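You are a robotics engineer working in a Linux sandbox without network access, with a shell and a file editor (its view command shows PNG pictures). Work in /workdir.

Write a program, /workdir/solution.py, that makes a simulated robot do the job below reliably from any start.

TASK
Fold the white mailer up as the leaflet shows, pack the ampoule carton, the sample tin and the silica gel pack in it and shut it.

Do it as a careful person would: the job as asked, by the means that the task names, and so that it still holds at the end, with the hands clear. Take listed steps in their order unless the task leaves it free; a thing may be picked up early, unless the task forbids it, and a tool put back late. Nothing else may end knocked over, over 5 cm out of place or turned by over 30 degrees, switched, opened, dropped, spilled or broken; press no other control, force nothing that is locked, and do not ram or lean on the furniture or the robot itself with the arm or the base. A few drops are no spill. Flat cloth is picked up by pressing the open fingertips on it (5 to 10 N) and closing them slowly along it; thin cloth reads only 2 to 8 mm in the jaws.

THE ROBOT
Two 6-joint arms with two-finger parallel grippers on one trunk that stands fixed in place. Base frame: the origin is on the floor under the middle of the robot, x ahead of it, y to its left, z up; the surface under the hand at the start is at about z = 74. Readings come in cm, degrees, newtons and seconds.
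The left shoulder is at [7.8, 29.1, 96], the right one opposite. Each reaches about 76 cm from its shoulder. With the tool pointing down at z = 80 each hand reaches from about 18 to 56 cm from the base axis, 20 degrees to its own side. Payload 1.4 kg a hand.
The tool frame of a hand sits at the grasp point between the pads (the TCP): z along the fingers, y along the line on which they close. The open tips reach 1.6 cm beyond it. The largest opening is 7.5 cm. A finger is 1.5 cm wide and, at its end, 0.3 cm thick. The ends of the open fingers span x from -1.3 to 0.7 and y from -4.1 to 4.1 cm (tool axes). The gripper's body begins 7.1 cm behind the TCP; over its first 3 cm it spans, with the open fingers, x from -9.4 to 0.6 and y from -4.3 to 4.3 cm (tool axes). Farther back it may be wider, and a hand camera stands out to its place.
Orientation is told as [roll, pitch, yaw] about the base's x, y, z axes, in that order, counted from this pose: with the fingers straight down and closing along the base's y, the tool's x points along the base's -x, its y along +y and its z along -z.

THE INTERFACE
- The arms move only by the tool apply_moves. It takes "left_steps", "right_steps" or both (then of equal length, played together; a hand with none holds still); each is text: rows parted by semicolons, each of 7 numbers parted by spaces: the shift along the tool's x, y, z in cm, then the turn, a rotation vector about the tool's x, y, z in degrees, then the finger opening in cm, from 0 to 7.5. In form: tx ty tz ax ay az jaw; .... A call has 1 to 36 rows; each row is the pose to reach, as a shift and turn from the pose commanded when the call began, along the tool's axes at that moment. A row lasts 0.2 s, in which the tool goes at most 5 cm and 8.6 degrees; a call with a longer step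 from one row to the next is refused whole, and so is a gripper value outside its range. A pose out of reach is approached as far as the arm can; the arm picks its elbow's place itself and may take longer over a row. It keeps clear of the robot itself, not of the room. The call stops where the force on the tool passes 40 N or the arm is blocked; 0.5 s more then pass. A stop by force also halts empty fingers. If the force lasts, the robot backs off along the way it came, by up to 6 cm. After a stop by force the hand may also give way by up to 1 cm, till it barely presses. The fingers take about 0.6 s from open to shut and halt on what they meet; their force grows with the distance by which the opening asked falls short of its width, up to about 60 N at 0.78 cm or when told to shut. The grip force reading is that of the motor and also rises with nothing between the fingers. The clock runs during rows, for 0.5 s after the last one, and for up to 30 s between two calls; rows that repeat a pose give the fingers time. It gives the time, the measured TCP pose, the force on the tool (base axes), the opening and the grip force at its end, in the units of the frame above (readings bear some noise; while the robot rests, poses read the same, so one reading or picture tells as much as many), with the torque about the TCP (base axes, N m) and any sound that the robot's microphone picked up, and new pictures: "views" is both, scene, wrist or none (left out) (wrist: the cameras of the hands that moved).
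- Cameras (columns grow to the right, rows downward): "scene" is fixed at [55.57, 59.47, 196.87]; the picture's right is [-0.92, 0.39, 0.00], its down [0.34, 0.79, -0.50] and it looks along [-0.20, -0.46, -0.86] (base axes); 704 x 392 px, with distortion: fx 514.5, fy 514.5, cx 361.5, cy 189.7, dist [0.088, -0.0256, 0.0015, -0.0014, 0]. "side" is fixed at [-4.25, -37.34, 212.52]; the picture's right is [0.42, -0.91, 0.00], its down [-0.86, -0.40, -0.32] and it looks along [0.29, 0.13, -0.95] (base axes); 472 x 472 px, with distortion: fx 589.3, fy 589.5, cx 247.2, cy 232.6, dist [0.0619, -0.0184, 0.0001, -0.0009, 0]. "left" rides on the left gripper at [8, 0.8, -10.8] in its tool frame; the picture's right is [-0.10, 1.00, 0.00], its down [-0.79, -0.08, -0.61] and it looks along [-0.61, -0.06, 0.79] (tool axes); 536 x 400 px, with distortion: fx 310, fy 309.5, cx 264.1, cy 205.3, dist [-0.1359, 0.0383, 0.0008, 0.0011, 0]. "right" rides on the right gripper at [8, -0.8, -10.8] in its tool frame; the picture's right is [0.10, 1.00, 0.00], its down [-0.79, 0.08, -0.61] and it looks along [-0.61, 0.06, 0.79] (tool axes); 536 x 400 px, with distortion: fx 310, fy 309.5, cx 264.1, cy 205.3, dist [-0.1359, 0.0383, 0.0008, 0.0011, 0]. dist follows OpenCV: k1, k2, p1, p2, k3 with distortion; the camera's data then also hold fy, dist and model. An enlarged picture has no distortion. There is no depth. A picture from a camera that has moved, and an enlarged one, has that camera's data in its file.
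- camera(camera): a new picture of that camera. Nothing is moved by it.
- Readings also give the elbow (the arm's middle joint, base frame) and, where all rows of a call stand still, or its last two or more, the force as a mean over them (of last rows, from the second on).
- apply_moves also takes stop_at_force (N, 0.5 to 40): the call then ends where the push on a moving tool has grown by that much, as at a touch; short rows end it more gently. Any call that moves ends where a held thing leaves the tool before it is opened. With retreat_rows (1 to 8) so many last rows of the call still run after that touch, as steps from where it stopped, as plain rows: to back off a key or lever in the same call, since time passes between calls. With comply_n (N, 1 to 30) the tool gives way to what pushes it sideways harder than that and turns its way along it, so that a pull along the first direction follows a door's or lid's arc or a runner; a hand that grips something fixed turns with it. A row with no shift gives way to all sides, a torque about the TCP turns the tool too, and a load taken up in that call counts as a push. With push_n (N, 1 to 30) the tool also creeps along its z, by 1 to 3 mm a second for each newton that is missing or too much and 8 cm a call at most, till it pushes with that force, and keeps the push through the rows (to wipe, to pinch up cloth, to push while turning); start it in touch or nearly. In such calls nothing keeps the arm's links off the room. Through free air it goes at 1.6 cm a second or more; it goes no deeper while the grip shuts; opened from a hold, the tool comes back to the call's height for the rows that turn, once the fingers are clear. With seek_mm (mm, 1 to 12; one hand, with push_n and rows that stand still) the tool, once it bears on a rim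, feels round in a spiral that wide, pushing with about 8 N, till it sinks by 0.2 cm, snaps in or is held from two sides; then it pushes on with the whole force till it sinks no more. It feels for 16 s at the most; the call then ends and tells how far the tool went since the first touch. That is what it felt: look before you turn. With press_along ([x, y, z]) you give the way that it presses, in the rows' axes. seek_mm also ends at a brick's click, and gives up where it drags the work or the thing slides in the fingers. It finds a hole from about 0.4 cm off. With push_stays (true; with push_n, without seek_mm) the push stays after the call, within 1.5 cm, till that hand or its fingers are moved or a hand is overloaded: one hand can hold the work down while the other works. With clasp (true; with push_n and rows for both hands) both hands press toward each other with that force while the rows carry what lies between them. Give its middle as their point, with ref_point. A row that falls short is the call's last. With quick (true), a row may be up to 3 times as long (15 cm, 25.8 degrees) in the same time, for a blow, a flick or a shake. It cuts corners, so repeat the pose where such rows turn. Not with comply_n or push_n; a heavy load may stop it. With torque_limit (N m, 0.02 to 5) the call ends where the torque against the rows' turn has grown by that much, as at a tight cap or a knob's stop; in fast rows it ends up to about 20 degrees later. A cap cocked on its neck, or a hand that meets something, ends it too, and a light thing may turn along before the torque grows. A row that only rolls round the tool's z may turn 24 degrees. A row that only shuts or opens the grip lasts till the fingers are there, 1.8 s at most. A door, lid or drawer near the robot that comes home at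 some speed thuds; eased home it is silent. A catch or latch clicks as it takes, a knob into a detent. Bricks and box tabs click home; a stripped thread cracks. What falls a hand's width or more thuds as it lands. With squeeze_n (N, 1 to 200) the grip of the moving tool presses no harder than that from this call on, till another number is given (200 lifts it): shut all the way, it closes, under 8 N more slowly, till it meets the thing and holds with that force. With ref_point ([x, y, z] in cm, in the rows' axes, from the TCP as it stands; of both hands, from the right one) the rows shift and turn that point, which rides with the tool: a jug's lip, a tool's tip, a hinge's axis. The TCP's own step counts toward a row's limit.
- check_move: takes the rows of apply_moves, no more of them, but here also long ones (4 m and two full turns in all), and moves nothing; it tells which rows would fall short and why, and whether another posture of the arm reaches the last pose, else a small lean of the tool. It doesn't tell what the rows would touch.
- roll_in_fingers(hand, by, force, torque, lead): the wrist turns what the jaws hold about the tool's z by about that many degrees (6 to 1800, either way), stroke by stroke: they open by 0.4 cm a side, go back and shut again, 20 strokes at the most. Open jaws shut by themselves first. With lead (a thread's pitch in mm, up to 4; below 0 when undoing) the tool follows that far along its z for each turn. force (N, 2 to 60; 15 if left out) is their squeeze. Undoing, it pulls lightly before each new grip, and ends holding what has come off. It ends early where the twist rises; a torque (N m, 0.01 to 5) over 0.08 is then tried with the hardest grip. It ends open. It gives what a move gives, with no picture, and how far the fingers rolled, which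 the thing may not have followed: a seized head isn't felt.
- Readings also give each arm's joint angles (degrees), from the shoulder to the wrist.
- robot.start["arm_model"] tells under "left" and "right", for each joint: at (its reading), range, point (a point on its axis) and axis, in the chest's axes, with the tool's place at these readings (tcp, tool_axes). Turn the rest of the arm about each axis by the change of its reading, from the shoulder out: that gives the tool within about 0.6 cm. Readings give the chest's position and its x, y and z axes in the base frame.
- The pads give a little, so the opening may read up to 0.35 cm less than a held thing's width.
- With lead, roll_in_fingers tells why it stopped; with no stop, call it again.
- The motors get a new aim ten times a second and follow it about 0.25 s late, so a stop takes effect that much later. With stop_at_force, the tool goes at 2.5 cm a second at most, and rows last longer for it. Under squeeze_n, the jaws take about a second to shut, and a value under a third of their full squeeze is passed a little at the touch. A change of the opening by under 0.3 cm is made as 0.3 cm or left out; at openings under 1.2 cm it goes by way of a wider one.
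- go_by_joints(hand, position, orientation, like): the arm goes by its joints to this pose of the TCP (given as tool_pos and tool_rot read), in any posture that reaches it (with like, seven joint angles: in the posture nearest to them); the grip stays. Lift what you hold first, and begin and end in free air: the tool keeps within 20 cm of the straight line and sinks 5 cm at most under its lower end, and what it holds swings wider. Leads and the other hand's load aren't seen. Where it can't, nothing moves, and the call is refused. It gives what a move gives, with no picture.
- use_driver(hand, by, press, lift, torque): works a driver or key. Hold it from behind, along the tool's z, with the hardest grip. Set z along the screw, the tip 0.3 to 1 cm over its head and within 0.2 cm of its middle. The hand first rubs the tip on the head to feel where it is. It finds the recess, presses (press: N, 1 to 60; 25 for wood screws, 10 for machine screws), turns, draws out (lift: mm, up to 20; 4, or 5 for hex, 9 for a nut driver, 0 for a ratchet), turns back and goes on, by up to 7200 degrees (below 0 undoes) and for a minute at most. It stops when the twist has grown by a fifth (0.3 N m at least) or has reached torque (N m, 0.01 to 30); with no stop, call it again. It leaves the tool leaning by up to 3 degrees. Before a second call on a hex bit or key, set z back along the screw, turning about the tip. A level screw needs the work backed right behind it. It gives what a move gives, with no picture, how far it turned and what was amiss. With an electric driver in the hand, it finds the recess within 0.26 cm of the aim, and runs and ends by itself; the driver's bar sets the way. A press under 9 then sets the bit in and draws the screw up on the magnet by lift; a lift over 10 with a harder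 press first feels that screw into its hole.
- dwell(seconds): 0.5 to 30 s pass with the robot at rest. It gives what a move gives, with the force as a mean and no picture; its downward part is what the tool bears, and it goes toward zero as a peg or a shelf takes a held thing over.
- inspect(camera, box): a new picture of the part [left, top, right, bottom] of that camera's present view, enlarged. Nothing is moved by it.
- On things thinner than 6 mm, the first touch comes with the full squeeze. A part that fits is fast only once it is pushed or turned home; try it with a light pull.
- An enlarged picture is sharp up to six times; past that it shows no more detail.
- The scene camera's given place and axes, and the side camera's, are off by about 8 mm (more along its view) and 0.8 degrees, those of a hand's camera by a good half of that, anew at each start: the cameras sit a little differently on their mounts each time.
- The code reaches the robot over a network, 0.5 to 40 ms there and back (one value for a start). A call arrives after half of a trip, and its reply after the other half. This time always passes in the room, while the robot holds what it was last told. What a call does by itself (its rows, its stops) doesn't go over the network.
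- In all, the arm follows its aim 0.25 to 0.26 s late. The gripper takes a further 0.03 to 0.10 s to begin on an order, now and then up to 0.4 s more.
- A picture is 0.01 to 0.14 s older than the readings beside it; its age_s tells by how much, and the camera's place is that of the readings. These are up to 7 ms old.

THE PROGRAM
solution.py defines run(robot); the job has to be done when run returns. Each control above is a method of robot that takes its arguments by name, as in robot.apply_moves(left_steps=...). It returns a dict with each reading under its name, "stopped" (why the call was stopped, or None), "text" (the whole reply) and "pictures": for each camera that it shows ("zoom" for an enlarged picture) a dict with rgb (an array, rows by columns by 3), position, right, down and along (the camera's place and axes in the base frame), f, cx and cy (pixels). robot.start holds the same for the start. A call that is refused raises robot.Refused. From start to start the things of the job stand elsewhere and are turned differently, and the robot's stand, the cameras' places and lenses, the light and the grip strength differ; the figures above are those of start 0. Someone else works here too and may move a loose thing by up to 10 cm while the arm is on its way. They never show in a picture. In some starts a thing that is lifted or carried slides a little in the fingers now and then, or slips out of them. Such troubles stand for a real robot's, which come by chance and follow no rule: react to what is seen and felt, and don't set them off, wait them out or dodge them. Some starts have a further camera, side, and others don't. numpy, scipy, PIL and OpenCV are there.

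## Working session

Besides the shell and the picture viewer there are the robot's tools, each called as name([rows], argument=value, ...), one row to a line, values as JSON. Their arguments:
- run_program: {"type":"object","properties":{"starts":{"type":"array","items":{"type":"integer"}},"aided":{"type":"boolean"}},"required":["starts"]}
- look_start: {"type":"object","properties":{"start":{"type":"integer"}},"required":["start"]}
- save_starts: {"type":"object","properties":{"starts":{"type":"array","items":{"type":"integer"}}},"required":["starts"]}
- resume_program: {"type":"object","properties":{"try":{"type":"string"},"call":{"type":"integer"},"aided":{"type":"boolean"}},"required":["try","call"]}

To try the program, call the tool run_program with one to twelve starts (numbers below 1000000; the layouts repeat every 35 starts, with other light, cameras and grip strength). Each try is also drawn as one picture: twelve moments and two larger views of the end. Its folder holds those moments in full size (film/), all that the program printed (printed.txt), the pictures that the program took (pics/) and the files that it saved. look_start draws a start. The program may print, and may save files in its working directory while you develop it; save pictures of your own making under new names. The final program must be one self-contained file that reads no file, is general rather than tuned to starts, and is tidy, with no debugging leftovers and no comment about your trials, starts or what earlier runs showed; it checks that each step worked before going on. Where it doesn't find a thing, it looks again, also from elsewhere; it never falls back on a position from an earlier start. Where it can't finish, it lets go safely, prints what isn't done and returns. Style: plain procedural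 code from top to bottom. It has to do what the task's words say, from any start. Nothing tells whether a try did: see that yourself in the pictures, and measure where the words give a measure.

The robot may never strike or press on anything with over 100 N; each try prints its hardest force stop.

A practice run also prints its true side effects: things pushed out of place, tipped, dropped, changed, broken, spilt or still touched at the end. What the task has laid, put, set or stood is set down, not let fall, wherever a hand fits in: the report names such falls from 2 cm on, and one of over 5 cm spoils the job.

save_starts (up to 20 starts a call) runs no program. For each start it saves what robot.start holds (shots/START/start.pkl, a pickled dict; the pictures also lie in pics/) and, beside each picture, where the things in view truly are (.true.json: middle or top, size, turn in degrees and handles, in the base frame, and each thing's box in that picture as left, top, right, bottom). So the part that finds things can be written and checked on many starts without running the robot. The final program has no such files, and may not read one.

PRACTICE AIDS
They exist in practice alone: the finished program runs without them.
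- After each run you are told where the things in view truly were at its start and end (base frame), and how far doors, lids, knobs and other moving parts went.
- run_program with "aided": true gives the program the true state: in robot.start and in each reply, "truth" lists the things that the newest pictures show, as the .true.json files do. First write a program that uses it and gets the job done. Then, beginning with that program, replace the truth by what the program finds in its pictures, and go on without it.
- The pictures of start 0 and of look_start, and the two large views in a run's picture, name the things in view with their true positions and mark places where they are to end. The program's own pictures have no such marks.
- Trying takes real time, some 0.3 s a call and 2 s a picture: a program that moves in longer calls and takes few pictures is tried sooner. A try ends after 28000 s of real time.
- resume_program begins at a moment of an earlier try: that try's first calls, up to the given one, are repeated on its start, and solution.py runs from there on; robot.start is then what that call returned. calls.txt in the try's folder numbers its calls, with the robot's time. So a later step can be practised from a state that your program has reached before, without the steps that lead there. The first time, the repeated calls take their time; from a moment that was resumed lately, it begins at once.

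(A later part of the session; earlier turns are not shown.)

run_program(starts=[2001,2012,2013,2014,2015,2016,2017,2018], aided=true)

```text
start 2001: the program ran to its end; ended at 934 s after 624 calls; force stops 0; side effects: none; picture: runs/136_start2001/film.png
truly, at the start (base frame, cm): white mailer middle [33.2, 6.2, 74.1], turned -159.0 degrees; ampoule carton middle [25.1, 27.0, 74.8], turned -23.0 degrees; white mailer inside top [33.3, 5.8, 74.3], turned -159.0 degrees; sample tin middle [52.0, 25.6, 74.8], turned -148.0 degrees; silica gel pack middle [26.7, -29.8, 74.8], turned -104.0 degrees; white mailer front wall middle [29.9, 14.7, 74.1], turned to 0.0 degrees (shut 90.0, open 0.0); white mailer left front ear middle [40.7, 18.8, 74.1], turned to -0.0 degrees (shut 90.0, open 0.0); white mailer right back ear middle [25.6, -6.4, 74.1], turned to 0.0 degrees (shut 90.0, open 0.0); white mailer right outer wall middle [21.4, 1.6, 74.1], turned to -0.0 degrees (shut 90.0, open 0.0); white mailer back wall middle [36.5, -2.4, 74.1], turned to -0.0 degrees (shut 90.0, open 0.0); white mailer right wall top middle [18.1, 0.3, 74.1], turned to -0.0 degrees (shut 90.0, open 0.0); white mailer right lid wing middle [29.9, -14.6, 74.1], turned to 0.0 degrees (shut 90.0, open 0.0); white mailer right inner wall middle [14.8, -1.0, 74.1], turned to -0.0 degrees (shut 90.0, open 0.0); white mailer left outer wall middle [44.9, 10.7, 74.1], turned to -0.0 degrees (shut 90.0, open 0.0); white mailer lid middle [39.7, -10.8, 74.1], turned to -0.0 degrees (shut 90.0, open 0.0); white mailer right front ear middle [19.1, 10.4, 74.1], turned to -0.0 degrees (shut 90.0, open 0.0)
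truly, at the end (base frame, cm): white mailer middle [34.9, 2.8, 74.1], turned -90.0 degrees; white mailer inside top [35.3, 2.8, 74.3], turned -90.0 degrees; silica gel pack middle [35.1, -2.4, 75.1], turned 1.0 degrees; white mailer left wall top middle [34.8, 11.8, 80.7], turned to 80.8 degrees (shut 90.0, open 0.0); white mailer right wall top middle [34.9, -6.2, 80.7], turned to 82.4 degrees (shut 90.0, open 0.0); white mailer left front ear middle [31.5, 11.8, 77.3], turned to 89.5 degrees (shut 90.0, open 0.0); white mailer left outer wall middle [34.8, 12.2, 77.4], turned to 89.6 degrees (shut 90.0, open 0.0); white mailer right front ear middle [31.6, -6.2, 77.3], turned to 89.5 degrees (shut 90.0, open 0.0); white mailer left lid wing middle [34.9, 11.0, 78.0], turned to 89.2 degrees (shut 90.0, open 0.0); white mailer left inner wall middle [34.8, 11.4, 77.6], turned to 98.5 degrees (shut 90.0, open 0.0); white mailer right outer wall middle [34.9, -6.5, 77.4], turned to 89.6 degrees (shut 90.0, open 0.0); white mailer right lid wing middle [35.0, -5.3, 78.0], turned to 91.4 degrees (shut 90.0, open 0.0); white mailer right inner wall middle [34.9, -5.8, 77.5], turned to 96.9 degrees (shut 90.0, open 0.0); white mailer left back ear middle [38.0, 11.8, 77.2], turned to 89.5 degrees (shut 90.0, open 0.0); white mailer right back ear middle [38.1, -6.2, 77.2], turned to 89.5 degrees (shut 90.0, open 0.0); white mailer lid middle [34.9, 2.8, 80.4], turned to 91.1 degrees (shut 90.0, open 0.0)
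truly, parts that move: white mailer front wall turns from 90 (shut) to 0 (open) degrees: 0 at the start, 0 to 161.1 on the way, 89.2 at the end; white mailer left front ear turns from 90 (shut) to 0 (open) degrees: -0 at the start, -77.1 to 153.2 on the way, 89.5 at the end; white mailer right back ear turns from 90 (shut) to 0 (open) degrees: 0 at the start, -78.9 to 149.3 on the way, 89.5 at the end; white mailer right outer wall turns from 90 (shut) to 0 (open) degrees: -0 at the start, -0 to 91 on the way, 89.6 at the end; white mailer back wall turns from 90 (shut) to 0 (open) degrees: -0 at the start, -0.6 to 161.9 on the way, 91.2 at the end; white mailer right wall top turns from 90 (shut) to 0 (open) degrees: -0 at the start, -0 to 99 on the way, 82.4 at the end; white mailer right lid wing turns from 90 (shut) to 0 (open) degrees: 0 at the start, -0.1 to 172 on the way, 91.4 at the end; white mailer right inner wall turns from 90 (shut) to 0 (open) degrees: -0 at the start, -0 to 105 on the way, 96.9 at the end
DONE locked 10 t 932.7

start 2012: the program ran to its end; ended at 836 s after 562 calls; force stops 0; side effects: none; picture: runs/136_start2012/film.png
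truly, at the start (base frame, cm): white mailer middle [35.9, 9.6, 74.1], turned -84.0 degrees; ampoule carton middle [22.9, 36.8, 74.8], turned -123.0 degrees; white mailer inside top [36.3, 9.6, 74.3], turned -84.0 degrees; sample tin middle [34.4, 42.9, 74.8], turned -160.0 degrees; silica gel pack middle [31.1, -20.4, 74.8], turned 106.0 degrees; white mailer left inner wall middle [34.0, 29.2, 74.1], turned to 0.0 degrees (shut 90.0, open 0.0); white mailer left wall top middle [34.3, 25.7, 74.1], turned to 0.0 degrees (shut 90.0, open 0.0); white mailer left outer wall middle [34.7, 22.1, 74.1], turned to -0.0 degrees (shut 90.0, open 0.0); white mailer left front ear middle [25.8, 20.3, 74.1], turned to -0.0 degrees (shut 90.0, open 0.0); leaflet middle [62.5, -34.0, 87.3], turned -88.0 degrees; white mailer right inner wall middle [37.8, -10.0, 74.1], turned to 0.0 degrees (shut 90.0, open 0.0); white mailer left back ear middle [43.7, 22.0, 74.1], turned to 0.0 degrees (shut 90.0, open 0.0); white mailer right wall top middle [37.5, -6.5, 74.1], turned to 0.0 degrees (shut 90.0, open 0.0); white mailer front wall middle [26.8, 8.7, 74.1], turned to 0.0 degrees (shut 90.0, open 0.0); white mailer left lid wing middle [53.0, 21.9, 74.1], turned to 0.0 degrees (shut 90.0, open 0.0); white mailer right front ear middle [28.0, -2.8, 74.1], turned to -0.0 degrees (shut 90.0, open 0.0)
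truly, at the end (base frame, cm): white mailer middle [35.1, 2.6, 74.1], turned -89.0 degrees; ampoule carton middle [35.5, 1.5, 75.1], turned -177.0 degrees; white mailer inside top [35.5, 2.6, 74.3], turned -89.0 degrees; sample tin middle [35.1, 6.1, 75.1], turned 91.0 degrees; silica gel pack middle [35.6, -2.7, 75.1], turned -178.0 degrees; white mailer left wall top middle [34.9, 11.6, 80.7], turned to 82.2 degrees (shut 90.0, open 0.0); white mailer right wall top middle [35.4, -6.4, 80.7], turned to 81.1 degrees (shut 90.0, open 0.0); white mailer right front ear middle [32.1, -6.5, 77.3], turned to 89.5 degrees (shut 90.0, open 0.0); white mailer left outer wall middle [34.9, 12.0, 77.4], turned to 89.6 degrees (shut 90.0, open 0.0); white mailer left front ear middle [31.6, 11.6, 77.3], turned to 89.5 degrees (shut 90.0, open 0.0); white mailer right outer wall middle [35.4, -6.7, 77.4], turned to 89.6 degrees (shut 90.0, open 0.0); white mailer left lid wing middle [35.0, 10.7, 78.0], turned to 92.1 degrees (shut 90.0, open 0.0); white mailer left inner wall middle [34.9, 11.3, 77.5], turned to 97.1 degrees (shut 90.0, open 0.0); white mailer right lid wing middle [35.4, -5.5, 78.0], turned to 91.2 degrees (shut 90.0, open 0.0); white mailer right inner wall middle [35.4, -6.0, 77.6], turned to 98.1 degrees (shut 90.0, open 0.0); white mailer left back ear middle [38.1, 11.7, 77.2], turned to 89.5 degrees (shut 90.0, open 0.0)
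truly, parts that move: white mailer left inner wall turns from 90 (shut) to 0 (open) degrees: 0 at the start, -0.1 to 109.4 on the way, 97.1 at the end; white mailer left wall top turns from 90 (shut) to 0 (open) degrees: 0 at the start, -0.1 to 98.3 on the way, 82.2 at the end; white mailer left outer wall turns from 90 (shut) to 0 (open) degrees: -0 at the start, -0 to 90.4 on the way, 89.6 at the end; white mailer left front ear turns from 90 (shut) to 0 (open) degrees: -0 at the start, -74.7 to 155.1 on the way, 89.5 at the end; white mailer right inner wall turns from 90 (shut) to 0 (open) degrees: 0 at the start, 0 to 106.5 on the way, 98.1 at the end; white mailer left back ear turns from 90 (shut) to 0 (open) degrees: 0 at the start, -76.6 to 151.8 on the way, 89.5 at the end; white mailer right wall top turns from 90 (shut) to 0 (open) degrees: 0 at the start, -0.1 to 98.9 on the way, 81.1 at the end; white mailer front wall turns from 90 (shut) to 0 (open) degrees: 0 at the start, 0 to 160.3 on the way, 89.2 at the end
DONE locked 10 t 834.5

start 2013: the program ran to its end; ended at 886 s after 579 calls; force stops 0; side effects: none; picture: runs/136_start2013/film.png
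truly, at the start (base frame, cm): white mailer middle [44.6, 10.8, 74.1], turned -44.0 degrees; ampoule carton middle [34.4, 35.0, 74.8], turned 19.0 degrees; white mailer inside top [44.9, 11.0, 74.3], turned -44.0 degrees; sample tin middle [24.2, 39.6, 74.8], turned -129.0 degrees; silica gel pack middle [38.6, -30.9, 74.8], turned 120.0 degrees; white mailer front wall middle [38.3, 4.2, 74.1], turned to 0.0 degrees (shut 90.0, open 0.0); white mailer left front ear middle [30.0, 12.4, 74.1], turned to -0.0 degrees (shut 90.0, open 0.0); white mailer left inner wall middle [30.5, 24.5, 74.1], turned to 0.0 degrees (shut 90.0, open 0.0); white mailer left wall top middle [33.0, 22.0, 74.1], turned to 0.0 degrees (shut 90.0, open 0.0); white mailer left outer wall middle [35.6, 19.5, 74.1], turned to -0.0 degrees (shut 90.0, open 0.0); white mailer left back ear middle [42.6, 25.3, 74.1], turned to 0.0 degrees (shut 90.0, open 0.0); white mailer right front ear middle [46.7, -3.8, 74.1], turned to -0.0 degrees (shut 90.0, open 0.0); white mailer left lid wing middle [49.7, 31.2, 74.1], turned to 0.0 degrees (shut 90.0, open 0.0); white mailer back wall middle [51.0, 17.3, 74.1], turned to -0.0 degrees (shut 90.0, open 0.0); white mailer right outer wall middle [53.7, 2.0, 74.1], turned to -0.0 degrees (shut 90.0, open 0.0); white mailer right wall top middle [56.3, -0.5, 74.1], turned to 0.0 degrees (shut 90.0, open 0.0)
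truly, at the end (base frame, cm): white mailer middle [34.5, 2.5, 74.1], turned -90.0 degrees; ampoule carton middle [34.7, 1.3, 75.1], turned 1.0 degrees; sample tin middle [34.6, 6.1, 75.1], turned 61.0 degrees; silica gel pack middle [34.8, -3.2, 75.1], turned -179.0 degrees; white mailer left wall top middle [34.5, 11.5, 80.7], turned to 81.8 degrees (shut 90.0, open 0.0); white mailer right wall top middle [34.6, -6.6, 80.7], turned to 81.4 degrees (shut 90.0, open 0.0); white mailer left front ear middle [31.2, 11.5, 77.3], turned to 89.5 degrees (shut 90.0, open 0.0); white mailer left outer wall middle [34.5, 11.8, 77.4], turned to 89.6 degrees (shut 90.0, open 0.0); white mailer right front ear middle [31.2, -6.6, 77.3], turned to 89.5 degrees (shut 90.0, open 0.0); white mailer left lid wing middle [34.6, 10.6, 78.0], turned to 91.1 degrees (shut 90.0, open 0.0); white mailer left inner wall middle [34.5, 11.1, 77.5], turned to 97.5 degrees (shut 90.0, open 0.0); white mailer right outer wall middle [34.6, -6.9, 77.4], turned to 89.6 degrees (shut 90.0, open 0.0); white mailer right lid wing middle [34.6, -5.7, 78.0], turned to 90.7 degrees (shut 90.0, open 0.0); white mailer right inner wall middle [34.6, -6.2, 77.6], turned to 97.9 degrees (shut 90.0, open 0.0); white mailer left back ear middle [37.7, 11.5, 77.2], turned to 89.5 degrees (shut 90.0, open 0.0); white mailer right back ear middle [37.8, -6.5, 77.2], turned to 89.5 degrees (shut 90.0, open 0.0)
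truly, parts that move: white mailer front wall turns from 90 (shut) to 0 (open) degrees: 0 at the start, 0 to 160.9 on the way, 89.2 at the end; white mailer left front ear turns from 90 (shut) to 0 (open) degrees: -0 at the start, -76.4 to 154.1 on the way, 89.5 at the end; white mailer left inner wall turns from 90 (shut) to 0 (open) degrees: 0 at the start, 0 to 109.7 on the way, 97.5 at the end; white mailer left wall top turns from 90 (shut) to 0 (open) degrees: 0 at the start, 0 to 98.4 on the way, 81.8 at the end; white mailer left outer wall turns from 90 (shut) to 0 (open) degrees: -0 at the start, -0.4 to 90.4 on the way, 89.6 at the end; white mailer left back ear turns from 90 (shut) to 0 (open) degrees: 0 at the start, -78.8 to 152.6 on the way, 89.5 at the end; white mailer right front ear turns from 90 (shut) to 0 (open) degrees: -0 at the start, -76.4 to 155.3 on the way, 89.5 at the end; white mailer left lid wing turns from 90 (shut) to 0 (open) degrees: 0 at the start, 0 to 172 on the way, 91.1 at the end
DONE locked 10 t 884.1

start 2014: the program ran to its end; ended at 866 s after 575 calls; force stops 0; side effects: none; picture: runs/136_start2014/film.png
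truly, at the start (base frame, cm): white mailer middle [40.1, 6.0, 74.1], turned -89.0 degrees; ampoule carton middle [29.4, 35.9, 74.8], turned 7.0 degrees; white mailer inside top [40.5, 6.0, 74.3], turned -89.0 degrees; sample tin middle [58.5, 27.0, 74.8], turned -166.0 degrees; silica gel pack middle [37.7, -22.4, 74.8], turned 93.0 degrees; white mailer left inner wall middle [39.8, 25.7, 74.1], turned to 0.0 degrees (shut 90.0, open 0.0); white mailer right front ear middle [31.3, -5.7, 74.1], turned to -0.0 degrees (shut 90.0, open 0.0); white mailer left wall top middle [39.9, 22.2, 74.1], turned to 0.0 degrees (shut 90.0, open 0.0); white mailer left outer wall middle [39.9, 18.6, 74.1], turned to -0.0 degrees (shut 90.0, open 0.0); white mailer front wall middle [31.0, 5.9, 74.1], turned to 0.0 degrees (shut 90.0, open 0.0); white mailer left front ear middle [30.9, 17.5, 74.1], turned to -0.0 degrees (shut 90.0, open 0.0); white mailer right outer wall middle [40.3, -6.6, 74.1], turned to -0.0 degrees (shut 90.0, open 0.0); white mailer left back ear middle [49.0, 17.8, 74.1], turned to 0.0 degrees (shut 90.0, open 0.0); white mailer right wall top middle [40.4, -10.2, 74.1], turned to 0.0 degrees (shut 90.0, open 0.0); white mailer right inner wall middle [40.4, -13.7, 74.1], turned to 0.0 degrees (shut 90.0, open 0.0); white mailer right back ear middle [49.3, -5.5, 74.1], turned to 0.0 degrees (shut 90.0, open 0.0)
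truly, at the end (base frame, cm): white mailer middle [35.8, -0.3, 74.1], turned -90.0 degrees; ampoule carton middle [35.6, -1.1, 75.1], turned -2.0 degrees; white mailer inside top [36.2, -0.3, 74.3], turned -90.0 degrees; sample tin middle [35.6, 3.4, 75.1], turned 103.0 degrees; white mailer left wall top middle [35.8, 8.7, 80.7], turned to 81.0 degrees (shut 90.0, open 0.0); white mailer right wall top middle [35.8, -9.3, 80.7], turned to 81.1 degrees (shut 90.0, open 0.0); white mailer right front ear middle [32.5, -9.3, 77.3], turned to 89.5 degrees (shut 90.0, open 0.0); white mailer left front ear middle [32.5, 8.7, 77.3], turned to 89.5 degrees (shut 90.0, open 0.0); white mailer left outer wall middle [35.8, 9.0, 77.4], turned to 89.6 degrees (shut 90.0, open 0.0); white mailer right outer wall middle [35.8, -9.7, 77.4], turned to 89.6 degrees (shut 90.0, open 0.0); white mailer left lid wing middle [35.9, 7.9, 78.0], turned to 89.1 degrees (shut 90.0, open 0.0); white mailer left inner wall middle [35.8, 8.3, 77.6], turned to 98.3 degrees (shut 90.0, open 0.0); white mailer right lid wing middle [35.9, -8.5, 78.0], turned to 91.5 degrees (shut 90.0, open 0.0); white mailer right inner wall middle [35.8, -9.0, 77.6], turned to 98.2 degrees (shut 90.0, open 0.0); white mailer left back ear middle [39.0, 8.7, 77.2], turned to 89.5 degrees (shut 90.0, open 0.0); white mailer lid middle [35.8, -0.3, 80.4], turned to 91.1 degrees (shut 90.0, open 0.0)
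truly, parts that move: white mailer left inner wall turns from 90 (shut) to 0 (open) degrees: 0 at the start, -0.2 to 107.8 on the way, 98.3 at the end; white mailer right front ear turns from 90 (shut) to 0 (open) degrees: -0 at the start, -75.1 to 158.9 on the way, 89.5 at the end; white mailer left wall top turns from 90 (shut) to 0 (open) degrees: 0 at the start, -0.3 to 98.8 on the way, 81 at the end; white mailer left outer wall turns from 90 (shut) to 0 (open) degrees: -0 at the start, -0.3 to 90.4 on the way, 89.6 at the end; white mailer front wall turns from 90 (shut) to 0 (open) degrees: 0 at the start, 0 to 160.5 on the way, 89.2 at the end; white mailer left front ear turns from 90 (shut) to 0 (open) degrees: -0 at the start, -75.1 to 154.4 on the way, 89.5 at the end; white mailer right outer wall turns from 90 (shut) to 0 (open) degrees: -0 at the start, -0 to 90.9 on the way, 89.6 at the end; white mailer left back ear turns from 90 (shut) to 0 (open) degrees: 0 at the start, -76.2 to 147.6 on the way, 89.5 at the end
DONE locked 10 t 864.8

start 2015: the program ran to its end; ended at 979 s after 663 calls; force stops 0; side effects: none; picture: runs/136_start2015/film.png
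truly, at the start (base frame, cm): white mailer middle [36.0, -1.7, 74.1], turned 149.0 degrees; ampoule carton middle [27.8, 20.6, 74.8], turned 22.0 degrees; white mailer inside top [35.8, -2.0, 74.3], turned 149.0 degrees; sample tin middle [45.9, 20.2, 74.8], turned -93.0 degrees; silica gel pack middle [35.0, -31.9, 74.8], turned 157.0 degrees; white mailer back wall middle [31.2, -9.5, 74.1], turned to -0.0 degrees (shut 90.0, open 0.0); white mailer lid middle [26.6, -17.2, 74.1], turned to -0.0 degrees (shut 90.0, open 0.0); white mailer left lid wing middle [35.6, -22.7, 74.1], turned to 0.0 degrees (shut 90.0, open 0.0); white mailer left back ear middle [41.2, -15.4, 74.1], turned to 0.0 degrees (shut 90.0, open 0.0); white mailer tuck flap middle [22.1, -24.5, 74.1], turned to -0.0 degrees (shut 90.0, open 0.0); white mailer right lid wing middle [17.5, -11.7, 74.1], turned to 0.0 degrees (shut 90.0, open 0.0); white mailer right back ear middle [21.4, -3.3, 74.1], turned to 0.0 degrees (shut 90.0, open 0.0); white mailer left outer wall middle [46.8, -8.3, 74.1], turned to -0.0 degrees (shut 90.0, open 0.0); white mailer right front ear middle [30.8, 12.1, 74.1], turned to -0.0 degrees (shut 90.0, open 0.0); white mailer left wall top middle [49.8, -10.1, 74.1], turned to 0.0 degrees (shut 90.0, open 0.0); white mailer right outer wall middle [25.3, 4.9, 74.1], turned to -0.0 degrees (shut 90.0, open 0.0)
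truly, at the end (base frame, cm): white mailer middle [35.7, 0.0, 74.1], turned -88.0 degrees; ampoule carton middle [36.0, -1.1, 75.1], turned 2.0 degrees; white mailer inside top [36.1, 0.0, 74.3], turned -88.0 degrees; sample tin middle [35.7, 3.7, 75.1], turned -164.0 degrees; silica gel pack middle [36.1, -5.2, 75.1], turned -178.0 degrees; white mailer left wall top middle [35.5, 9.0, 80.7], turned to 80.8 degrees (shut 90.0, open 0.0); white mailer right wall top middle [36.0, -9.1, 80.7], turned to 81.1 degrees (shut 90.0, open 0.0); white mailer left front ear middle [32.2, 8.9, 77.3], turned to 89.5 degrees (shut 90.0, open 0.0); white mailer left outer wall middle [35.5, 9.3, 77.4], turned to 89.6 degrees (shut 90.0, open 0.0); white mailer right front ear middle [32.7, -9.1, 77.3], turned to 89.5 degrees (shut 90.0, open 0.0); white mailer left lid wing middle [35.6, 8.2, 78.0], turned to 89.9 degrees (shut 90.0, open 0.0); white mailer left inner wall middle [35.5, 8.6, 77.6], turned to 98.5 degrees (shut 90.0, open 0.0); white mailer right outer wall middle [36.0, -9.4, 77.4], turned to 89.6 degrees (shut 90.0, open 0.0); white mailer right lid wing middle [36.0, -8.2, 78.0], turned to 90.9 degrees (shut 90.0, open 0.0); white mailer right inner wall middle [36.0, -8.7, 77.6], turned to 98.2 degrees (shut 90.0, open 0.0); white mailer left back ear middle [38.7, 9.1, 77.2], turned to 89.5 degrees (shut 90.0, open 0.0)
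truly, parts that move: white mailer back wall turns from 90 (shut) to 0 (open) degrees: -0 at the start, -0.4 to 161.9 on the way, 91.2 at the end; white mailer lid turns from 90 (shut) to 0 (open) degrees: -0 at the start, -72.7 to 91.2 on the way, 91.1 at the end; white mailer left lid wing turns from 90 (shut) to 0 (open) degrees: 0 at the start, 0 to 172 on the way, 89.9 at the end; white mailer left back ear turns from 90 (shut) to 0 (open) degrees: 0 at the start, -78.5 to 151.9 on the way, 89.5 at the end; white mailer tuck flap turns from 90 (shut) to 0 (open) degrees: -0 at the start, -0.9 to 125.6 on the way, 88.5 at the end; white mailer right lid wing turns from 90 (shut) to 0 (open) degrees: 0 at the start, -3.2 to 172 on the way, 90.9 at the end; white mailer right back ear turns from 90 (shut) to 0 (open) degrees: 0 at the start, -78.9 to 148.5 on the way, 89.5 at the end; white mailer left outer wall turns from 90 (shut) to 0 (open) degrees: -0 at the start, -0.4 to 90.4 on the way, 89.6 at the end
DONE locked 10 t 977.8

start 2016: the program ran to its end; ended at 960 s after 638 calls; force stops 0; side effects: none; picture: runs/136_start2016/film.png
truly, at the start (base frame, cm): white mailer middle [46.1, 1.4, 74.1], turned 28.0 degrees; ampoule carton middle [38.2, 35.8, 74.8], turned -10.0 degrees; white mailer inside top [46.0, 1.8, 74.3], turned 28.0 degrees; sample tin middle [63.6, 22.6, 74.8], turned 141.0 degrees; silica gel pack middle [41.7, -36.0, 74.8], turned -7.0 degrees; white mailer lid middle [37.6, 17.5, 74.1], turned to -0.0 degrees (shut 90.0, open 0.0); white mailer tuck flap middle [33.6, 25.1, 74.1], turned to -0.0 degrees (shut 90.0, open 0.0); white mailer left lid wing middle [28.2, 12.6, 74.1], turned to 0.0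 degrees (shut 90.0, open 0.0); white mailer back wall middle [41.9, 9.5, 74.1], turned to -0.0 degrees (shut 90.0, open 0.0); white mailer right lid wing middle [47.0, 22.5, 74.1], turned to 0.0 degrees (shut 90.0, open 0.0); white mailer left back ear middle [31.7, 4.0, 74.1], turned to 0.0 degrees (shut 90.0, open 0.0); white mailer left inner wall middle [28.7, -7.8, 74.1], turned to -0.0 degrees (shut 90.0, open 0.0); white mailer left wall top middle [31.8, -6.1, 74.1], turned to -0.0 degrees (shut 90.0, open 0.0); white mailer right back ear middle [52.2, 14.9, 74.1], turned to 0.0 degrees (shut 90.0, open 0.0); white mailer left outer wall middle [35.0, -4.5, 74.1], turned to -0.0 degrees (shut 90.0, open 0.0); white mailer left front ear middle [40.1, -12.0, 74.1], turned to -0.0 degrees (shut 90.0, open 0.0)
truly, at the end (base frame, cm): white mailer middle [37.0, 0.6, 74.1], turned -88.0 degrees; ampoule carton middle [37.2, -0.1, 75.1], turned 1.0 degrees; white mailer inside top [37.4, 0.6, 74.3], turned -88.0 degrees; sample tin middle [37.0, 4.5, 75.1], turned 33.0 degrees; silica gel pack middle [37.4, -4.4, 75.1], turned -3.0 degrees; white mailer left wall top middle [36.8, 9.6, 80.7], turned to 81.2 degrees (shut 90.0, open 0.0); white mailer right wall top middle [37.3, -8.4, 80.7], turned to 82.0 degrees (shut 90.0, open 0.0); white mailer left front ear middle [33.5, 9.5, 77.3], turned to 89.5 degrees (shut 90.0, open 0.0); white mailer left outer wall middle [36.8, 10.0, 77.4], turned to 89.6 degrees (shut 90.0, open 0.0); white mailer left lid wing middle [36.9, 8.9, 78.0], turned to 89.1 degrees (shut 90.0, open 0.0); white mailer left inner wall middle [36.8, 9.3, 77.6], turned to 98.1 degrees (shut 90.0, open 0.0); white mailer right outer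 wall middle [37.3, -8.7, 77.4], turned to 89.6 degrees (shut 90.0, open 0.0); white mailer right lid wing middle [37.3, -7.5, 78.0], turned to 91.2 degrees (shut 90.0, open 0.0); white mailer right inner wall middle [37.3, -8.0, 77.5], turned to 97.3 degrees (shut 90.0, open 0.0); white mailer left back ear middle [40.0, 9.7, 77.2], turned to 89.5 degrees (shut 90.0, open 0.0); white mailer right back ear middle [40.5, -8.3, 77.2], turned to 89.5 degrees (shut 90.0, open 0.0)
truly, parts that move: white mailer lid turns from 90 (shut) to 0 (open) degrees: -0 at the start, -72.7 to 91.2 on the way, 91.1 at the end; white mailer tuck flap turns from 90 (shut) to 0 (open) degrees: -0 at the start, -0 to 113.5 on the way, 88.5 at the end; white mailer left lid wing turns from 90 (shut) to 0 (open) degrees: 0 at the start, 0 to 172 on the way, 89.1 at the end; white mailer back wall turns from 90 (shut) to 0 (open) degrees: -0 at the start, -0.4 to 161.6 on the way, 91.2 at the end; white mailer right lid wing turns from 90 (shut) to 0 (open) degrees: 0 at the start, -1.8 to 172 on the way, 91.2 at the end; white mailer left back ear turns from 90 (shut) to 0 (open) degrees: 0 at the start, -75.3 to 153.2 on the way, 89.5 at the end; white mailer left inner wall turns from 90 (shut) to 0 (open) degrees: -0 at the start, -0.1 to 109.6 on the way, 98.1 at the end; white mailer left wall top turns from 90 (shut) to 0 (open) degrees: -0 at the start, -0 to 99.1 on the way, 81.2 at the end
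DONE locked 10 t 958.3

start 2017: the program ran to its end; ended at 927 s after 633 calls; force stops 0; side effects: none; picture: runs/136_start2017/film.png
truly, at the start (base frame, cm): white mailer middle [41.7, -3.8, 74.1], turned -9.0 degrees; ampoule carton middle [28.4, 24.5, 74.8], turned -159.0 degrees; white mailer inside top [41.7, -3.4, 74.3], turned -9.0 degrees; sample tin middle [62.3, 19.4, 74.8], turned 90.0 degrees; silica gel pack middle [47.0, -31.9, 74.8], turned 42.0 degrees; white mailer front wall middle [40.3, -12.8, 74.1], turned to 0.0 degrees (shut 90.0, open 0.0); white mailer left front ear middle [28.8, -10.9, 74.1], turned to -0.0 degrees (shut 90.0, open 0.0); white mailer left back ear middle [31.6, 6.9, 74.1], turned to 0.0 degrees (shut 90.0, open 0.0); white mailer left lid wing middle [34.0, 15.9, 74.1], turned to 0.0 degrees (shut 90.0, open 0.0); white mailer left outer wall middle [29.2, -1.8, 74.1], turned to -0.0 degrees (shut 90.0, open 0.0); white mailer right front ear middle [51.8, -14.5, 74.1], turned to -0.0 degrees (shut 90.0, open 0.0); white mailer left wall top middle [25.7, -1.2, 74.1], turned to -0.0 degrees (shut 90.0, open 0.0); white mailer back wall middle [43.1, 5.3, 74.1], turned to -0.0 degrees (shut 90.0, open 0.0); white mailer lid middle [44.5, 14.2, 74.1], turned to -0.0 degrees (shut 90.0, open 0.0); white mailer left inner wall middle [22.2, -0.7, 74.1], turned to -0.0 degrees (shut 90.0, open 0.0); white mailer right outer wall middle [54.1, -5.7, 74.1], turned to -0.0 degrees (shut 90.0, open 0.0)
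truly, at the end (base frame, cm): white mailer middle [33.8, 0.6, 74.1], turned -89.0 degrees; ampoule carton middle [33.7, -0.4, 75.1], turned 180.0 degrees; white mailer inside top [34.2, 0.6, 74.3], turned -89.0 degrees; sample tin middle [33.7, 4.1, 75.1], turned 21.0 degrees; silica gel pack middle [34.1, -4.7, 75.1], turned -179.0 degrees; white mailer left wall top middle [33.6, 9.6, 80.7], turned to 81.6 degrees (shut 90.0, open 0.0); white mailer right wall top middle [33.9, -8.4, 80.7], turned to 82.2 degrees (shut 90.0, open 0.0); white mailer left outer wall middle [33.6, 10.0, 77.4], turned to 89.6 degrees (shut 90.0, open 0.0); white mailer left front ear middle [30.3, 9.6, 77.3], turned to 89.5 degrees (shut 90.0, open 0.0); white mailer right front ear middle [30.6, -8.4, 77.3], turned to 89.5 degrees (shut 90.0, open 0.0); white mailer left lid wing middle [33.7, 8.9, 78.0], turned to 89.2 degrees (shut 90.0, open 0.0); white mailer left inner wall middle [33.6, 9.3, 77.6], turned to 97.7 degrees (shut 90.0, open 0.0); white mailer right outer wall middle [33.9, -8.7, 77.4], turned to 89.6 degrees (shut 90.0, open 0.0); white mailer right lid wing middle [34.0, -7.5, 78.0], turned to 91.1 degrees (shut 90.0, open 0.0); white mailer right inner wall middle [33.9, -8.0, 77.5], turned to 97.1 degrees (shut 90.0, open 0.0); white mailer left back ear middle [36.9, 9.7, 77.2], turned to 89.5 degrees (shut 90.0, open 0.0)
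truly, parts that move: white mailer front wall turns from 90 (shut) to 0 (open) degrees: 0 at the start, 0 to 160.9 on the way, 89.3 at the end; white mailer left front ear turns from 90 (shut) to 0 (open) degrees: -0 at the start, -76.4 to 155.1 on the way, 89.5 at the end; white mailer left back ear turns from 90 (shut) to 0 (open) degrees: 0 at the start, -75.4 to 149.7 on the way, 89.5 at the end; white mailer left lid wing turns from 90 (shut) to 0 (open) degrees: 0 at the start, 0 to 172 on the way, 89.2 at the end; white mailer left outer wall turns from 90 (shut) to 0 (open) degrees: -0 at the start, -0 to 90.4 on the way, 89.6 at the end; white mailer right front ear turns from 90 (shut) to 0 (open) degrees: -0 at the start, -76.4 to 156.7 on the way, 89.5 at the end; white mailer left wall top turns from 90 (shut) to 0 (open) degrees: -0 at the start, -0.1 to 98.9 on the way, 81.6 at the end; white mailer back wall turns from 90 (shut) to 0 (open) degrees: -0 at the start, -0.5 to 161.8 on the way, 90.9 at the end
DONE locked 10 t 925.0

start 2018: the program ran to its end; ended at 975 s after 653 calls; force stops 1, the hardest at 44 N; side effects: none; picture: runs/136_start2018/film.png
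truly, at the start (base frame, cm): white mailer middle [32.7, 8.3, 74.1], turned -109.0 degrees; ampoule carton middle [23.2, 37.1, 74.8], turned 159.0 degrees; white mailer inside top [33.0, 8.2, 74.3], turned -109.0 degrees; sample tin middle [49.4, 26.6, 74.8], turned -179.0 degrees; silica gel pack middle [28.9, -28.5, 74.8], turned -111.0 degrees; white mailer right wall top middle [27.3, -7.0, 74.1], turned to 0.0 degrees (shut 90.0, open 0.0); white mailer right outer wall middle [28.5, -3.6, 74.1], turned to -0.0 degrees (shut 90.0, open 0.0); white mailer right inner wall middle [26.1, -10.3, 74.1], turned to 0.0 degrees (shut 90.0, open 0.0); white mailer left inner wall middle [39.2, 26.9, 74.1], turned to 0.0 degrees (shut 90.0, open 0.0); white mailer right front ear middle [20.3, 0.3, 74.1], turned to -0.0 degrees (shut 90.0, open 0.0); white mailer left wall top middle [38.0, 23.6, 74.1], turned to 0.0 degrees (shut 90.0, open 0.0); white mailer right back ear middle [37.3, -5.6, 74.1], turned to 0.0 degrees (shut 90.0, open 0.0); white mailer left front ear middle [28.0, 22.3, 74.1], turned to -0.0 degrees (shut 90.0, open 0.0); white mailer left outer wall middle [36.9, 20.2, 74.1], turned to -0.0 degrees (shut 90.0, open 0.0); white mailer front wall middle [24.1, 11.3, 74.1], turned to 0.0 degrees (shut 90.0, open 0.0); white mailer back wall middle [41.3, 5.3, 74.1], turned to -0.0 degrees (shut 90.0, open 0.0)
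truly, at the end (base frame, cm): white mailer middle [34.9, 2.9, 74.1], turned -89.0 degrees; ampoule carton middle [35.3, 2.0, 75.1], turned -179.0 degrees; sample tin middle [35.0, 6.7, 75.1], turned 73.0 degrees; white mailer left wall top middle [34.8, 11.9, 80.7], turned to 81.9 degrees (shut 90.0, open 0.0); white mailer right wall top middle [35.1, -6.1, 80.7], turned to 81.5 degrees (shut 90.0, open 0.0); white mailer left outer wall middle [34.8, 12.2, 77.4], turned to 89.6 degrees (shut 90.0, open 0.0); white mailer left front ear middle [31.5, 11.8, 77.3], turned to 89.5 degrees (shut 90.0, open 0.0); white mailer right front ear middle [31.8, -6.2, 77.3], turned to 89.5 degrees (shut 90.0, open 0.0); white mailer left lid wing middle [34.9, 11.1, 78.0], turned to 89.5 degrees (shut 90.0, open 0.0); white mailer left inner wall middle [34.8, 11.5, 77.5], turned to 97.4 degrees (shut 90.0, open 0.0); white mailer right outer wall middle [35.1, -6.5, 77.4], turned to 89.6 degrees (shut 90.0, open 0.0); white mailer right lid wing middle [35.1, -5.2, 78.0], turned to 91.8 degrees (shut 90.0, open 0.0); white mailer right inner wall middle [35.1, -5.8, 77.6], turned to 97.8 degrees (shut 90.0, open 0.0); white mailer left back ear middle [38.0, 11.9, 77.2], turned to 89.5 degrees (shut 90.0, open 0.0); white mailer lid middle [35.0, 2.9, 80.4], turned to 91.2 degrees (shut 90.0, open 0.0); white mailer front wall middle [29.0, 2.8, 77.4], turned to 89.2 degrees (shut 90.0, open 0.0)
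truly, parts that move: white mailer right wall top turns from 90 (shut) to 0 (open) degrees: 0 at the start, 0 to 98.8 on the way, 81.5 at the end; white mailer right outer wall turns from 90 (shut) to 0 (open) degrees: -0 at the start, -0 to 91.5 on the way, 89.6 at the end; white mailer right inner wall turns from 90 (shut) to 0 (open) degrees: 0 at the start, 0 to 110.6 on the way, 97.8 at the end; white mailer left inner wall turns from 90 (shut) to 0 (open) degrees: 0 at the start, -0.1 to 103.8 on the way, 97.4 at the end; white mailer right front ear turns from 90 (shut) to 0 (open) degrees: -0 at the start, -76.1 to 158.5 on the way, 89.5 at the end; white mailer left wall top turns from 90 (shut) to 0 (open) degrees: 0 at the start, 0 to 99.2 on the way, 81.9 at the end; white mailer right back ear turns from 90 (shut) to 0 (open) degrees: 0 at the start, -78.9 to 150.7 on the way, 89.5 at the end; white mailer left front ear turns from 90 (shut) to 0 (open) degrees: -0 at the start, -76.1 to 154.9 on the way, 89.5 at the end
folding the left side: stopped in row 7 (right hand): the force on the tool passed its limit at 44 N (the readings are from after the stop); the commanded pose is now the measured one
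packing the carton: stopped in row 5 (left hand): the held thing left the tool; the commanded pose is now the measured one
packing the gel pack: stopped in row 29 (right hand): the held thing left the tool; the commanded pose is now the measured one
DONE locked 10 t 974.2
```

```bash
cd /workdir; grep -n "TROUBLE" runs/136_start2018/trace.txt | cut -c1-60; n=$(grep -n "TROUBLE" runs/136_start2018/trace.txt | head -1 | cut -d: -f1); sed -n "$((n-5)),$((n+3))p" runs/136_start2018/trace.txt | cut -c1-260; grep TROUBLE runs/136_start2018/detail.txt | head -1 | cut -c1-400
```

```text
224:551 raise_side:1802/fold_side:1873 L(-21.7,-3.0,2.2|1,-1
263:632 carry:1373/pack_thing:1940 L(-31.8,-14.6,4.0|-0,-2,0
312:754 carry:1373/pack_thing:1940 L(-24.0,-12.1,25.9|-0,0,-
540 pinch:1776/raise_side:1787 L(-17.6,-4.4,15.9|0,1,-1|7.5,0) R(2.6,-6.1,3.7|0,-0,1|3.5,0) d 0.2,0.1,-0.4  B90 F88 beL76 feL80 WL24 l-36 beR90 feR90 IR98 OR90 TR81 
541 pinch:1777/raise_side:1787 L(-17.6,-4.4,15.9|-0,1,-0|7.5,0) R(2.6,-6.1,3.7|-1,-0,1|0.2,50) d 0.1,-0.0,0.1 tilt1 B90 F88 beL76 feL80 WL24 l-37 beR90 feR90 IR98 OR90 TR81 
544 swing:353/raise_side:1799 L(-26.0,-3.0,6.9|1,-2,1|0.0,36) R(2.5,-6.0,3.7|-1,0,1|0.2,50) d 0.0,0.1,0.2 tilt1 B90 F88 beL76 feL80 beR90 feR90 IR98 OR90 TR81 
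547 raise_side:1800/fold_side:1873 L(-24.6,-3.0,0.9|0,-1,1|0.0,36) R(2.5,-6.1,5.9|0,-0,-1|0.4,0) d 0.0,-0.2,2.0  B90 F88 feL80 beR90 feR90 IR98 OR90 TR81 
548 raise_side:1801/fold_side:1873 L(-21.8,-3.1,1.7|-2,2,-1|0.0,36) R(2.5,-6.1,5.9|-0,-1,-2|0.2,50) d 0.2,0.0,0.5 tilt1 B90 F88 feL80 beR90 feR90 IR98 OR90 TR81 
551 raise_side:1802/fold_side:1873 L(-21.7,-3.0,2.2|1,-1,-0|0.0,36) R(2.0,-5.9,5.8|2,0,5|0.2,50) d -0.3,0.3,0.2 tilt1 B90 F89 feL80 beR90 feR90 IR98 OR90 TR81 TROUBLE stopped in row 7 (right hand): the force on the tool passed its limit 
552 set_jaw:644/attempt:707 L(-21.7,-3.0,2.2|-0,-1,0|1.5,0) R(2.0,-5.9,5.8|-2,1,2|0.2,50) d -0.2,0.3,0.2 tilt1 B90 F89 feL80 beR90 feR90 IR98 OR90 TR81 
556 shift:639/attempt:707 L(-33.6,-4.3,13.9|1,-0,-2|1.5,0) R(2.0,-5.9,5.8|-0,1,2|0.2,50) d -0.2,0.3,0.2 tilt1 B90 F89 beL76 feL80 l-37 beR90 feR90 IR98 OR90 TR81 
557 set_jaw:644/attempt:707 L(-33.6,-4.3,13.9|0,0,-1|1.5,0) R(2.5,-6.1,5.6|-1,1,-0|1.7,0) d -0.2,0.2,0.2  B90 F89 beL76 feL80 l-37 beR90 feR90 IR98 OR90 TR81 
TROUBLE t 550.9 [('send', 2386), ('move', 327), ('move', 2373), ('raise_side', 1802)] ['stopped in row 7 (right hand): the force on the tool passed its limit at 44 N (the readings are from after the stop); the commanded pose is now the measured one'] {'left': (array([-21.7,  -3. ,   2.2]), array([-1.2, -0.5, -0.4])), 'right': (array([ 2. , -5.9,  5.8]), array([ 0.2, -1.6,  4.8]))}
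```

```bash
cd /workdir; sed -n '/^def send/,/^def swing/p' src/arm.py; sed -n '/^def press/,/^def [a-z_]*(.*):$/p' src/touch.py; grep -n "raise_side:1802" runs/13[46]_*/trace.txt | sed -E 's/.*start([0-9]+).*L\(([^)]*)\) R\(([^)]*)\).*/\1 L\2 R\3/' | head -14
```

```text
def send(rows, carrying=False, **options):
    """Play rows of (TCP place, axes, opening) as the motors read them, for one hand or both.

    Card that slides out of the jaws ends a call; the remaining rows are then played on.
    Gives False if the touch that was asked for by stop_at_force came."""
    for hand in rows:
        S["meant"].pop(hand, None)
    while len(next(iter(rows.values()))):
        steps = {}
        for hand, poses in rows.items():
            steps.update(as_steps(hand, poses[:36]))
        reply = S["reply"] = S["robot"].apply_moves(**steps, **options)
        if re.search("heard.*click", reply["text"]):
            S["clicked"].add(S["seating"])
        for hand, poses in rows.items():
            S["aim"][hand], S["jaw"][hand] = poses[:36][-1][:2], poses[:36][-1][2]
        if reply["stopped"] and "left the tool" in reply["stopped"] and not carrying:
            row = int(re.search(r"row (\d+)", reply["stopped"]).group(1))
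            rest = {hand: rows[hand][min(row, len(rows[hand]) - 1):] if hand in rows else [(*S["aim"][hand], S["jaw"][hand])]
                    for hand in HANDS}
            S["aim"] = {hand: read_pose(hand) for hand in HANDS}
            lead = padded({hand: bridge(S["aim"][hand], rest[hand][0]) for hand in HANDS})
            rows = padded({hand: lead[hand] + rest[hand][1:] for hand in HANDS})
        elif reply["stopped"]:
            S["aim"], S["meant"] = {hand: read_pose(hand) for hand in HANDS}, {}
            if "stop_at_force" in options and "left the tool" not in reply["stopped"]:
                return False
            raise Trouble(reply["stopped"])
        else:
            for hand in rows:
                short = re.search(hand + " hand out of reach.*", reply["text"])
                if short:
                    take_up_aim(hand)
                    raise Trouble(short.group())
            rows = {hand: poses[36:] for hand, poses in rows.items()}
    return True


def take_up_aim(hand):
    """Make the robot aim at the pose that the hand has, after a call that left its aim unknown."""
    p, rot = S["aim"][hand] = read_pose(hand)
    S["meant"].pop(hand, None)
    try:
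        S["reply"] = S["robot"].go_by_joints(hand=hand, position=p.tolist(), orientation=to_rpy(rot).tolist())
    except S["robot"].Refused:
        pass


def move(paths, step=2.5, **options):
    """Take the fingertips through true poses (tip, axes, opening[, push in N]), at most step cm in a row.

    paths holds one list of poses for each hand that moves; the lists are played together.
    A push is made by aiming the soft joints beyond the pose."""
    paths = {hand: [(np.asarray(pose[0], float), *pose[1:], np.zeros(3))[:4] for pose in path] for hand, path in paths.items()}
    last = {hand: meant_pose(hand) for hand in paths}
    joints = {hand: aimed_pose(hand)[2] for hand in paths}
    rows = {hand: [] for hand in paths}
    for i in range(max(map(len, paths.values()))):
        goals = {hand: path[min(i, len(path) - 1)] for hand, path in paths.items()}
        turns = {hand: to_vector(goals[hand][1] @ last[hand][1].T) for hand in paths}
        count = max(max(np.linalg.norm(goals[hand][0] - last[hand][0]) / step,
                        np.linalg.norm(goals[hand][3] - last[hand][3]) / 5,
                        np.linalg.norm(turns[hand]) / min(7.0, 3 + 2.5 * step), 1) for hand in paths)
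        count = int(np.ceil(count - 1e-6))
        for hand in paths:
            (p0, rot0, jaw0, push0), (p1, _, jaw1, push1) = last[hand], goals[hand]
            for t in np.arange(1, count + 1) / count:
                tip = p0 + t * (p1 - p0)
                q, miss = solve(hand, tip, from_vector(t * turns[hand]) @ rot0, joints[hand])
                if miss > 1.5:
                    raise Trouble("the %s hand cannot reach %s" % (hand, np.round(p1, 1)))
                joints[hand] = q
                points, axes = chain(hand, q)[2:]
                give = np.degrees(cross(axes, (tip - points) / 100) @ (push0 + t * (push1 - push0)) / STIFFNESS)
                rows[hand].append((*chain(hand, q + give)[:2], jaw0 + t * (jaw1 - jaw0)))
        last = goals
    done = send(rows, **options)
    if done:
        S["meant"].update(last)
    return done


def meant_pose(hand):
    """The last pose of the last path, or else the pose that the arm aims at."""
    return S["meant"].get(hand) or (*aimed_pose(hand)[:2], S["jaw"][hand], np.zeros(3))


def swing(hand, tip, rot, jaw=None, **options):
def press(hand, newtons):
    """Press down where the hand is, without pushing sideways."""
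    p, rot, jaw, push = meant_pose(hand)
    for wanted in (0.65 * newtons, newtons):
        push = push - (wanted * Z - force(hand)) * (0.6, 0.6, 1)
        move({hand: [(p, rot, jaw, push)]}, step=0.3)


def confirm_place():
1031 L-3.1,-6.2,3.6|-7,-1,16|0.2,59 R21.8,-2.9,2.2|2,-0,-1|0.0,42
1031 L-21.9,-3.0,2.4|-3,1,-1|0.0,41 R2.9,-6.4,3.6|5,-0,14|0.2,59
1032 L-2.9,-6.2,3.5|-5,-1,7|0.2,57 R21.8,-2.8,2.4|2,-0,-2|0.0,39
1032 L-21.9,-2.9,2.3|-2,-1,-1|0.0,44 R3.0,-6.2,3.5|4,-1,8|0.2,57
1033 L-3.0,-6.1,3.6|-3,-2,14|0.2,55 R21.8,-3.0,2.3|2,1,-1|0.0,42
1033 L-21.8,-2.9,2.3|-4,0,-1|0.0,39 R3.0,-6.3,3.6|4,-1,12|0.2,55
1034 L-2.8,-6.1,3.6|-6,0,10|0.2,56 R21.9,-2.9,2.3|3,-0,-1|0.0,39
1034 L-21.9,-2.9,2.2|-2,1,-1|0.0,44 R2.6,-6.2,3.5|5,-1,8|0.2,55
1035 L-3.0,-6.2,3.6|-5,-1,6|0.2,59 R22.0,-2.9,2.2|3,-1,-0|0.0,43
1035 L-21.7,-3.0,2.3|-2,1,-2|0.0,45 R2.9,-6.4,3.6|4,-1,9|0.2,59
1036 L-2.9,-5.9,3.6|-4,1,7|0.2,55 R21.9,-2.8,2.4|2,1,-1|0.0,39
1036 L-21.8,-2.9,2.4|-2,1,-0|0.0,42 R2.9,-6.1,3.6|5,-1,12|0.2,55
1037 L-3.2,-6.1,3.7|-7,-2,16|0.2,53 R21.9,-2.9,2.2|1,1,-1|0.0,36
1037 L-21.8,-3.0,2.3|-1,1,-2|0.0,36 R2.9,-6.3,3.6|5,-2,11|0.2,53
```

```bash
cd /workdir; cat src/pack.py; sed -n '/^def carry/,/^def set_down/p' src/arrange.py; grep -h "carry.*TROUBLE" runs/1[23]?_*/trace.txt | sed -E 's/ d .*TROUBLE stopped in/ /' | cut -c1-150
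```

```text
# ---------------------------------------------------------------- packing
# For each thing, in the order of packing: how far right of the tray's middle it comes down and ends,
# the hand's heading there, and the least and the most that the hand may lean.
BERTHS = {"carton": (0.9, 0.9, 90, 12, 28), "tin": (-5.1, -3.7, 0, 0, 20), "gel pack": (5.9, 4.9, 180, 0, 15)}


def berth(name):
    return np.r_[W(BERTHS[name][1], 0.35, 0)[:2], S["box"][2] + 90]


def way_to_tray(name, side, end):
    """Poses that lead a held thing low over the table and round the lid to the pose end beside the tray."""
    hand, (tip, rot) = hand_on(side), meant_pose(hand_on(side))[:2]
    start, ways = (tip + 3.5 * Z, rot), []
    for out in (3, 7, 11, 0):
        beside = end[0] + V(out * side, 0, 0)
        abreast = start[0] + V(B(beside)[0] - B(start[0])[0], 0, 0)
        for corners in ([], [(abreast, rot)]):
            ways.append([start, *corners, (beside, att(90, 15)), (beside, end[1]), end])

    def blocked(way):
        return sum(not is_free(hand, a[0] + t * (b[0] - a[0]), from_vector(t * to_vector(b[1] @ a[1].T)) @ a[1], 5)
                   for a, b in zip(way[:-2], way[1:]) for t in (0.25, 0.5, 0.75, 1))

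    taken = crowded(name)
    ways.sort(key=lambda way: stretch_over(taken, [tip for tip, _ in way[:-1]]) // 3)
    return next((way for way in ways if not blocked(way)), None) or min(ways, key=blocked)


def pack_thing(name):
    """Carry a thing low over the table, lift it over the wall, lower it beside its neighbour and close up."""
    entry, x, heading, least, most = BERTHS[name]
    hand = hand_for(name)
    side = 1 if hand == "right" else -1
    bring(38.5, -90, 2)
    for other in (-side, side):
        go_to_view(other, 0)
    _, lean, _ = pick_up(name)

    def at(across, up):
        tilt = np.clip(lean, least, most)
        tip, rot = grip_pose(berth(name), S["box"][2] + heading, tilt, 0, CARD + 0.02 * abs(tilt - lean))
        return tip + V(across - x, 0, up), rot

    carry(name, way_to_tray(name, side, at(19 * side, 3.5)))
    confirm_place()
    carry(name, [at(16 * side, 8), at(entry, 8)])
    survey()
    carry(name, [at(entry, 8), at(entry, 3)])
    carry(name, [at(entry, 1)], 0.5, stop_at_force=10)
    set_down(name, *at(x, 0))


def lies_in_tray(name):
    """Whether the camera across the tray sees print at a thing's berth, where the card is plain."""
    shot, place = look("left" if hand_for(name) == "right" else "right"), berth(name)
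    cells = patch_of(place, 5, 0.1)
    shade = np.log(6 + from_above(shot, shot["rgb"].min(2).astype(np.float32), at_height(cells, CARD + THICK)))
    detail = np.abs(cv2.GaussianBlur(shade, (0, 0), 1.2) - cv2.GaussianBlur(shade, (0, 0), 3))
    return np.percentile(np.nan_to_num(detail[outside_of(name, place, cells) < -0.8]), 60) > 0.02


def pack():
    for name in BERTHS:
        for _ in range(4):
            try:
                pack_thing(name)
            except Trouble as trouble:
                print("packing the %s: %s" % (name, trouble))
                back_off()
            take_stock()
            if lies_in_tray(name):
                S["things"][name] = berth(name)
                break
            seek(name)
        else:
            raise Trouble("the %s did not get into the tray" % name)
def carry(name, path, step=1.5, **options):
    """Take the held thing through poses (tip, axes)."""
    hand = hand_for(name)
    move({hand: [(tip, rot, 0) for tip, rot in path]}, step=step, carrying=True, **options)
    if S["reply"][hand + "_width"] < 2.5:
        raise Trouble("the %s slipped out of the fingers" % name)


def set_down(name, tip, rot):
655 carry:1373/pack_thing:1940 L(-21.8,0.4,4.2|-1,-2,-1|2.3,0) R(30.9,-10.3,25.9|-0,-0,-1|7.5,0)  row 22 (left hand): the held thing left the tool; th
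693 carry:1373/pack_thing:1940 L(-27.8,-12.4,25.7|-0,1,0|7.5,0) R(26.8,-1.5,4.0|-0,1,-1|2.5,0)  row 19 (right hand): the held thing left the tool; the
629 carry:1373/pack_thing:1940 L(-20.1,0.6,4.3|-0,2,-0|2.2,0) R(32.7,-10.0,25.7|-0,1,-1|7.5,0)  row 14 (left hand): the held thing left the tool; the 
810 carry:1373/pack_thing:1940 L(-21.8,0.3,4.3|-1,-0,0|1.0,0) R(28.4,-8.8,25.8|-0,-0,0|7.5,0)  row 29 (left hand): the held thing left the tool; the c
632 carry:1373/pack_thing:1940 L(-31.8,-14.6,4.0|-0,-2,0|2.2,0) R(31.9,-10.3,26.3|-1,0,-1|7.5,0)  row 5 (left hand): the held thing left the tool; the
754 carry:1373/pack_thing:1940 L(-24.0,-12.1,25.9|-0,0,-0|7.5,0) R(18.9,0.3,4.2|0,-1,-1|3.4,0)  row 29 (right hand): the held thing left the tool; the
```

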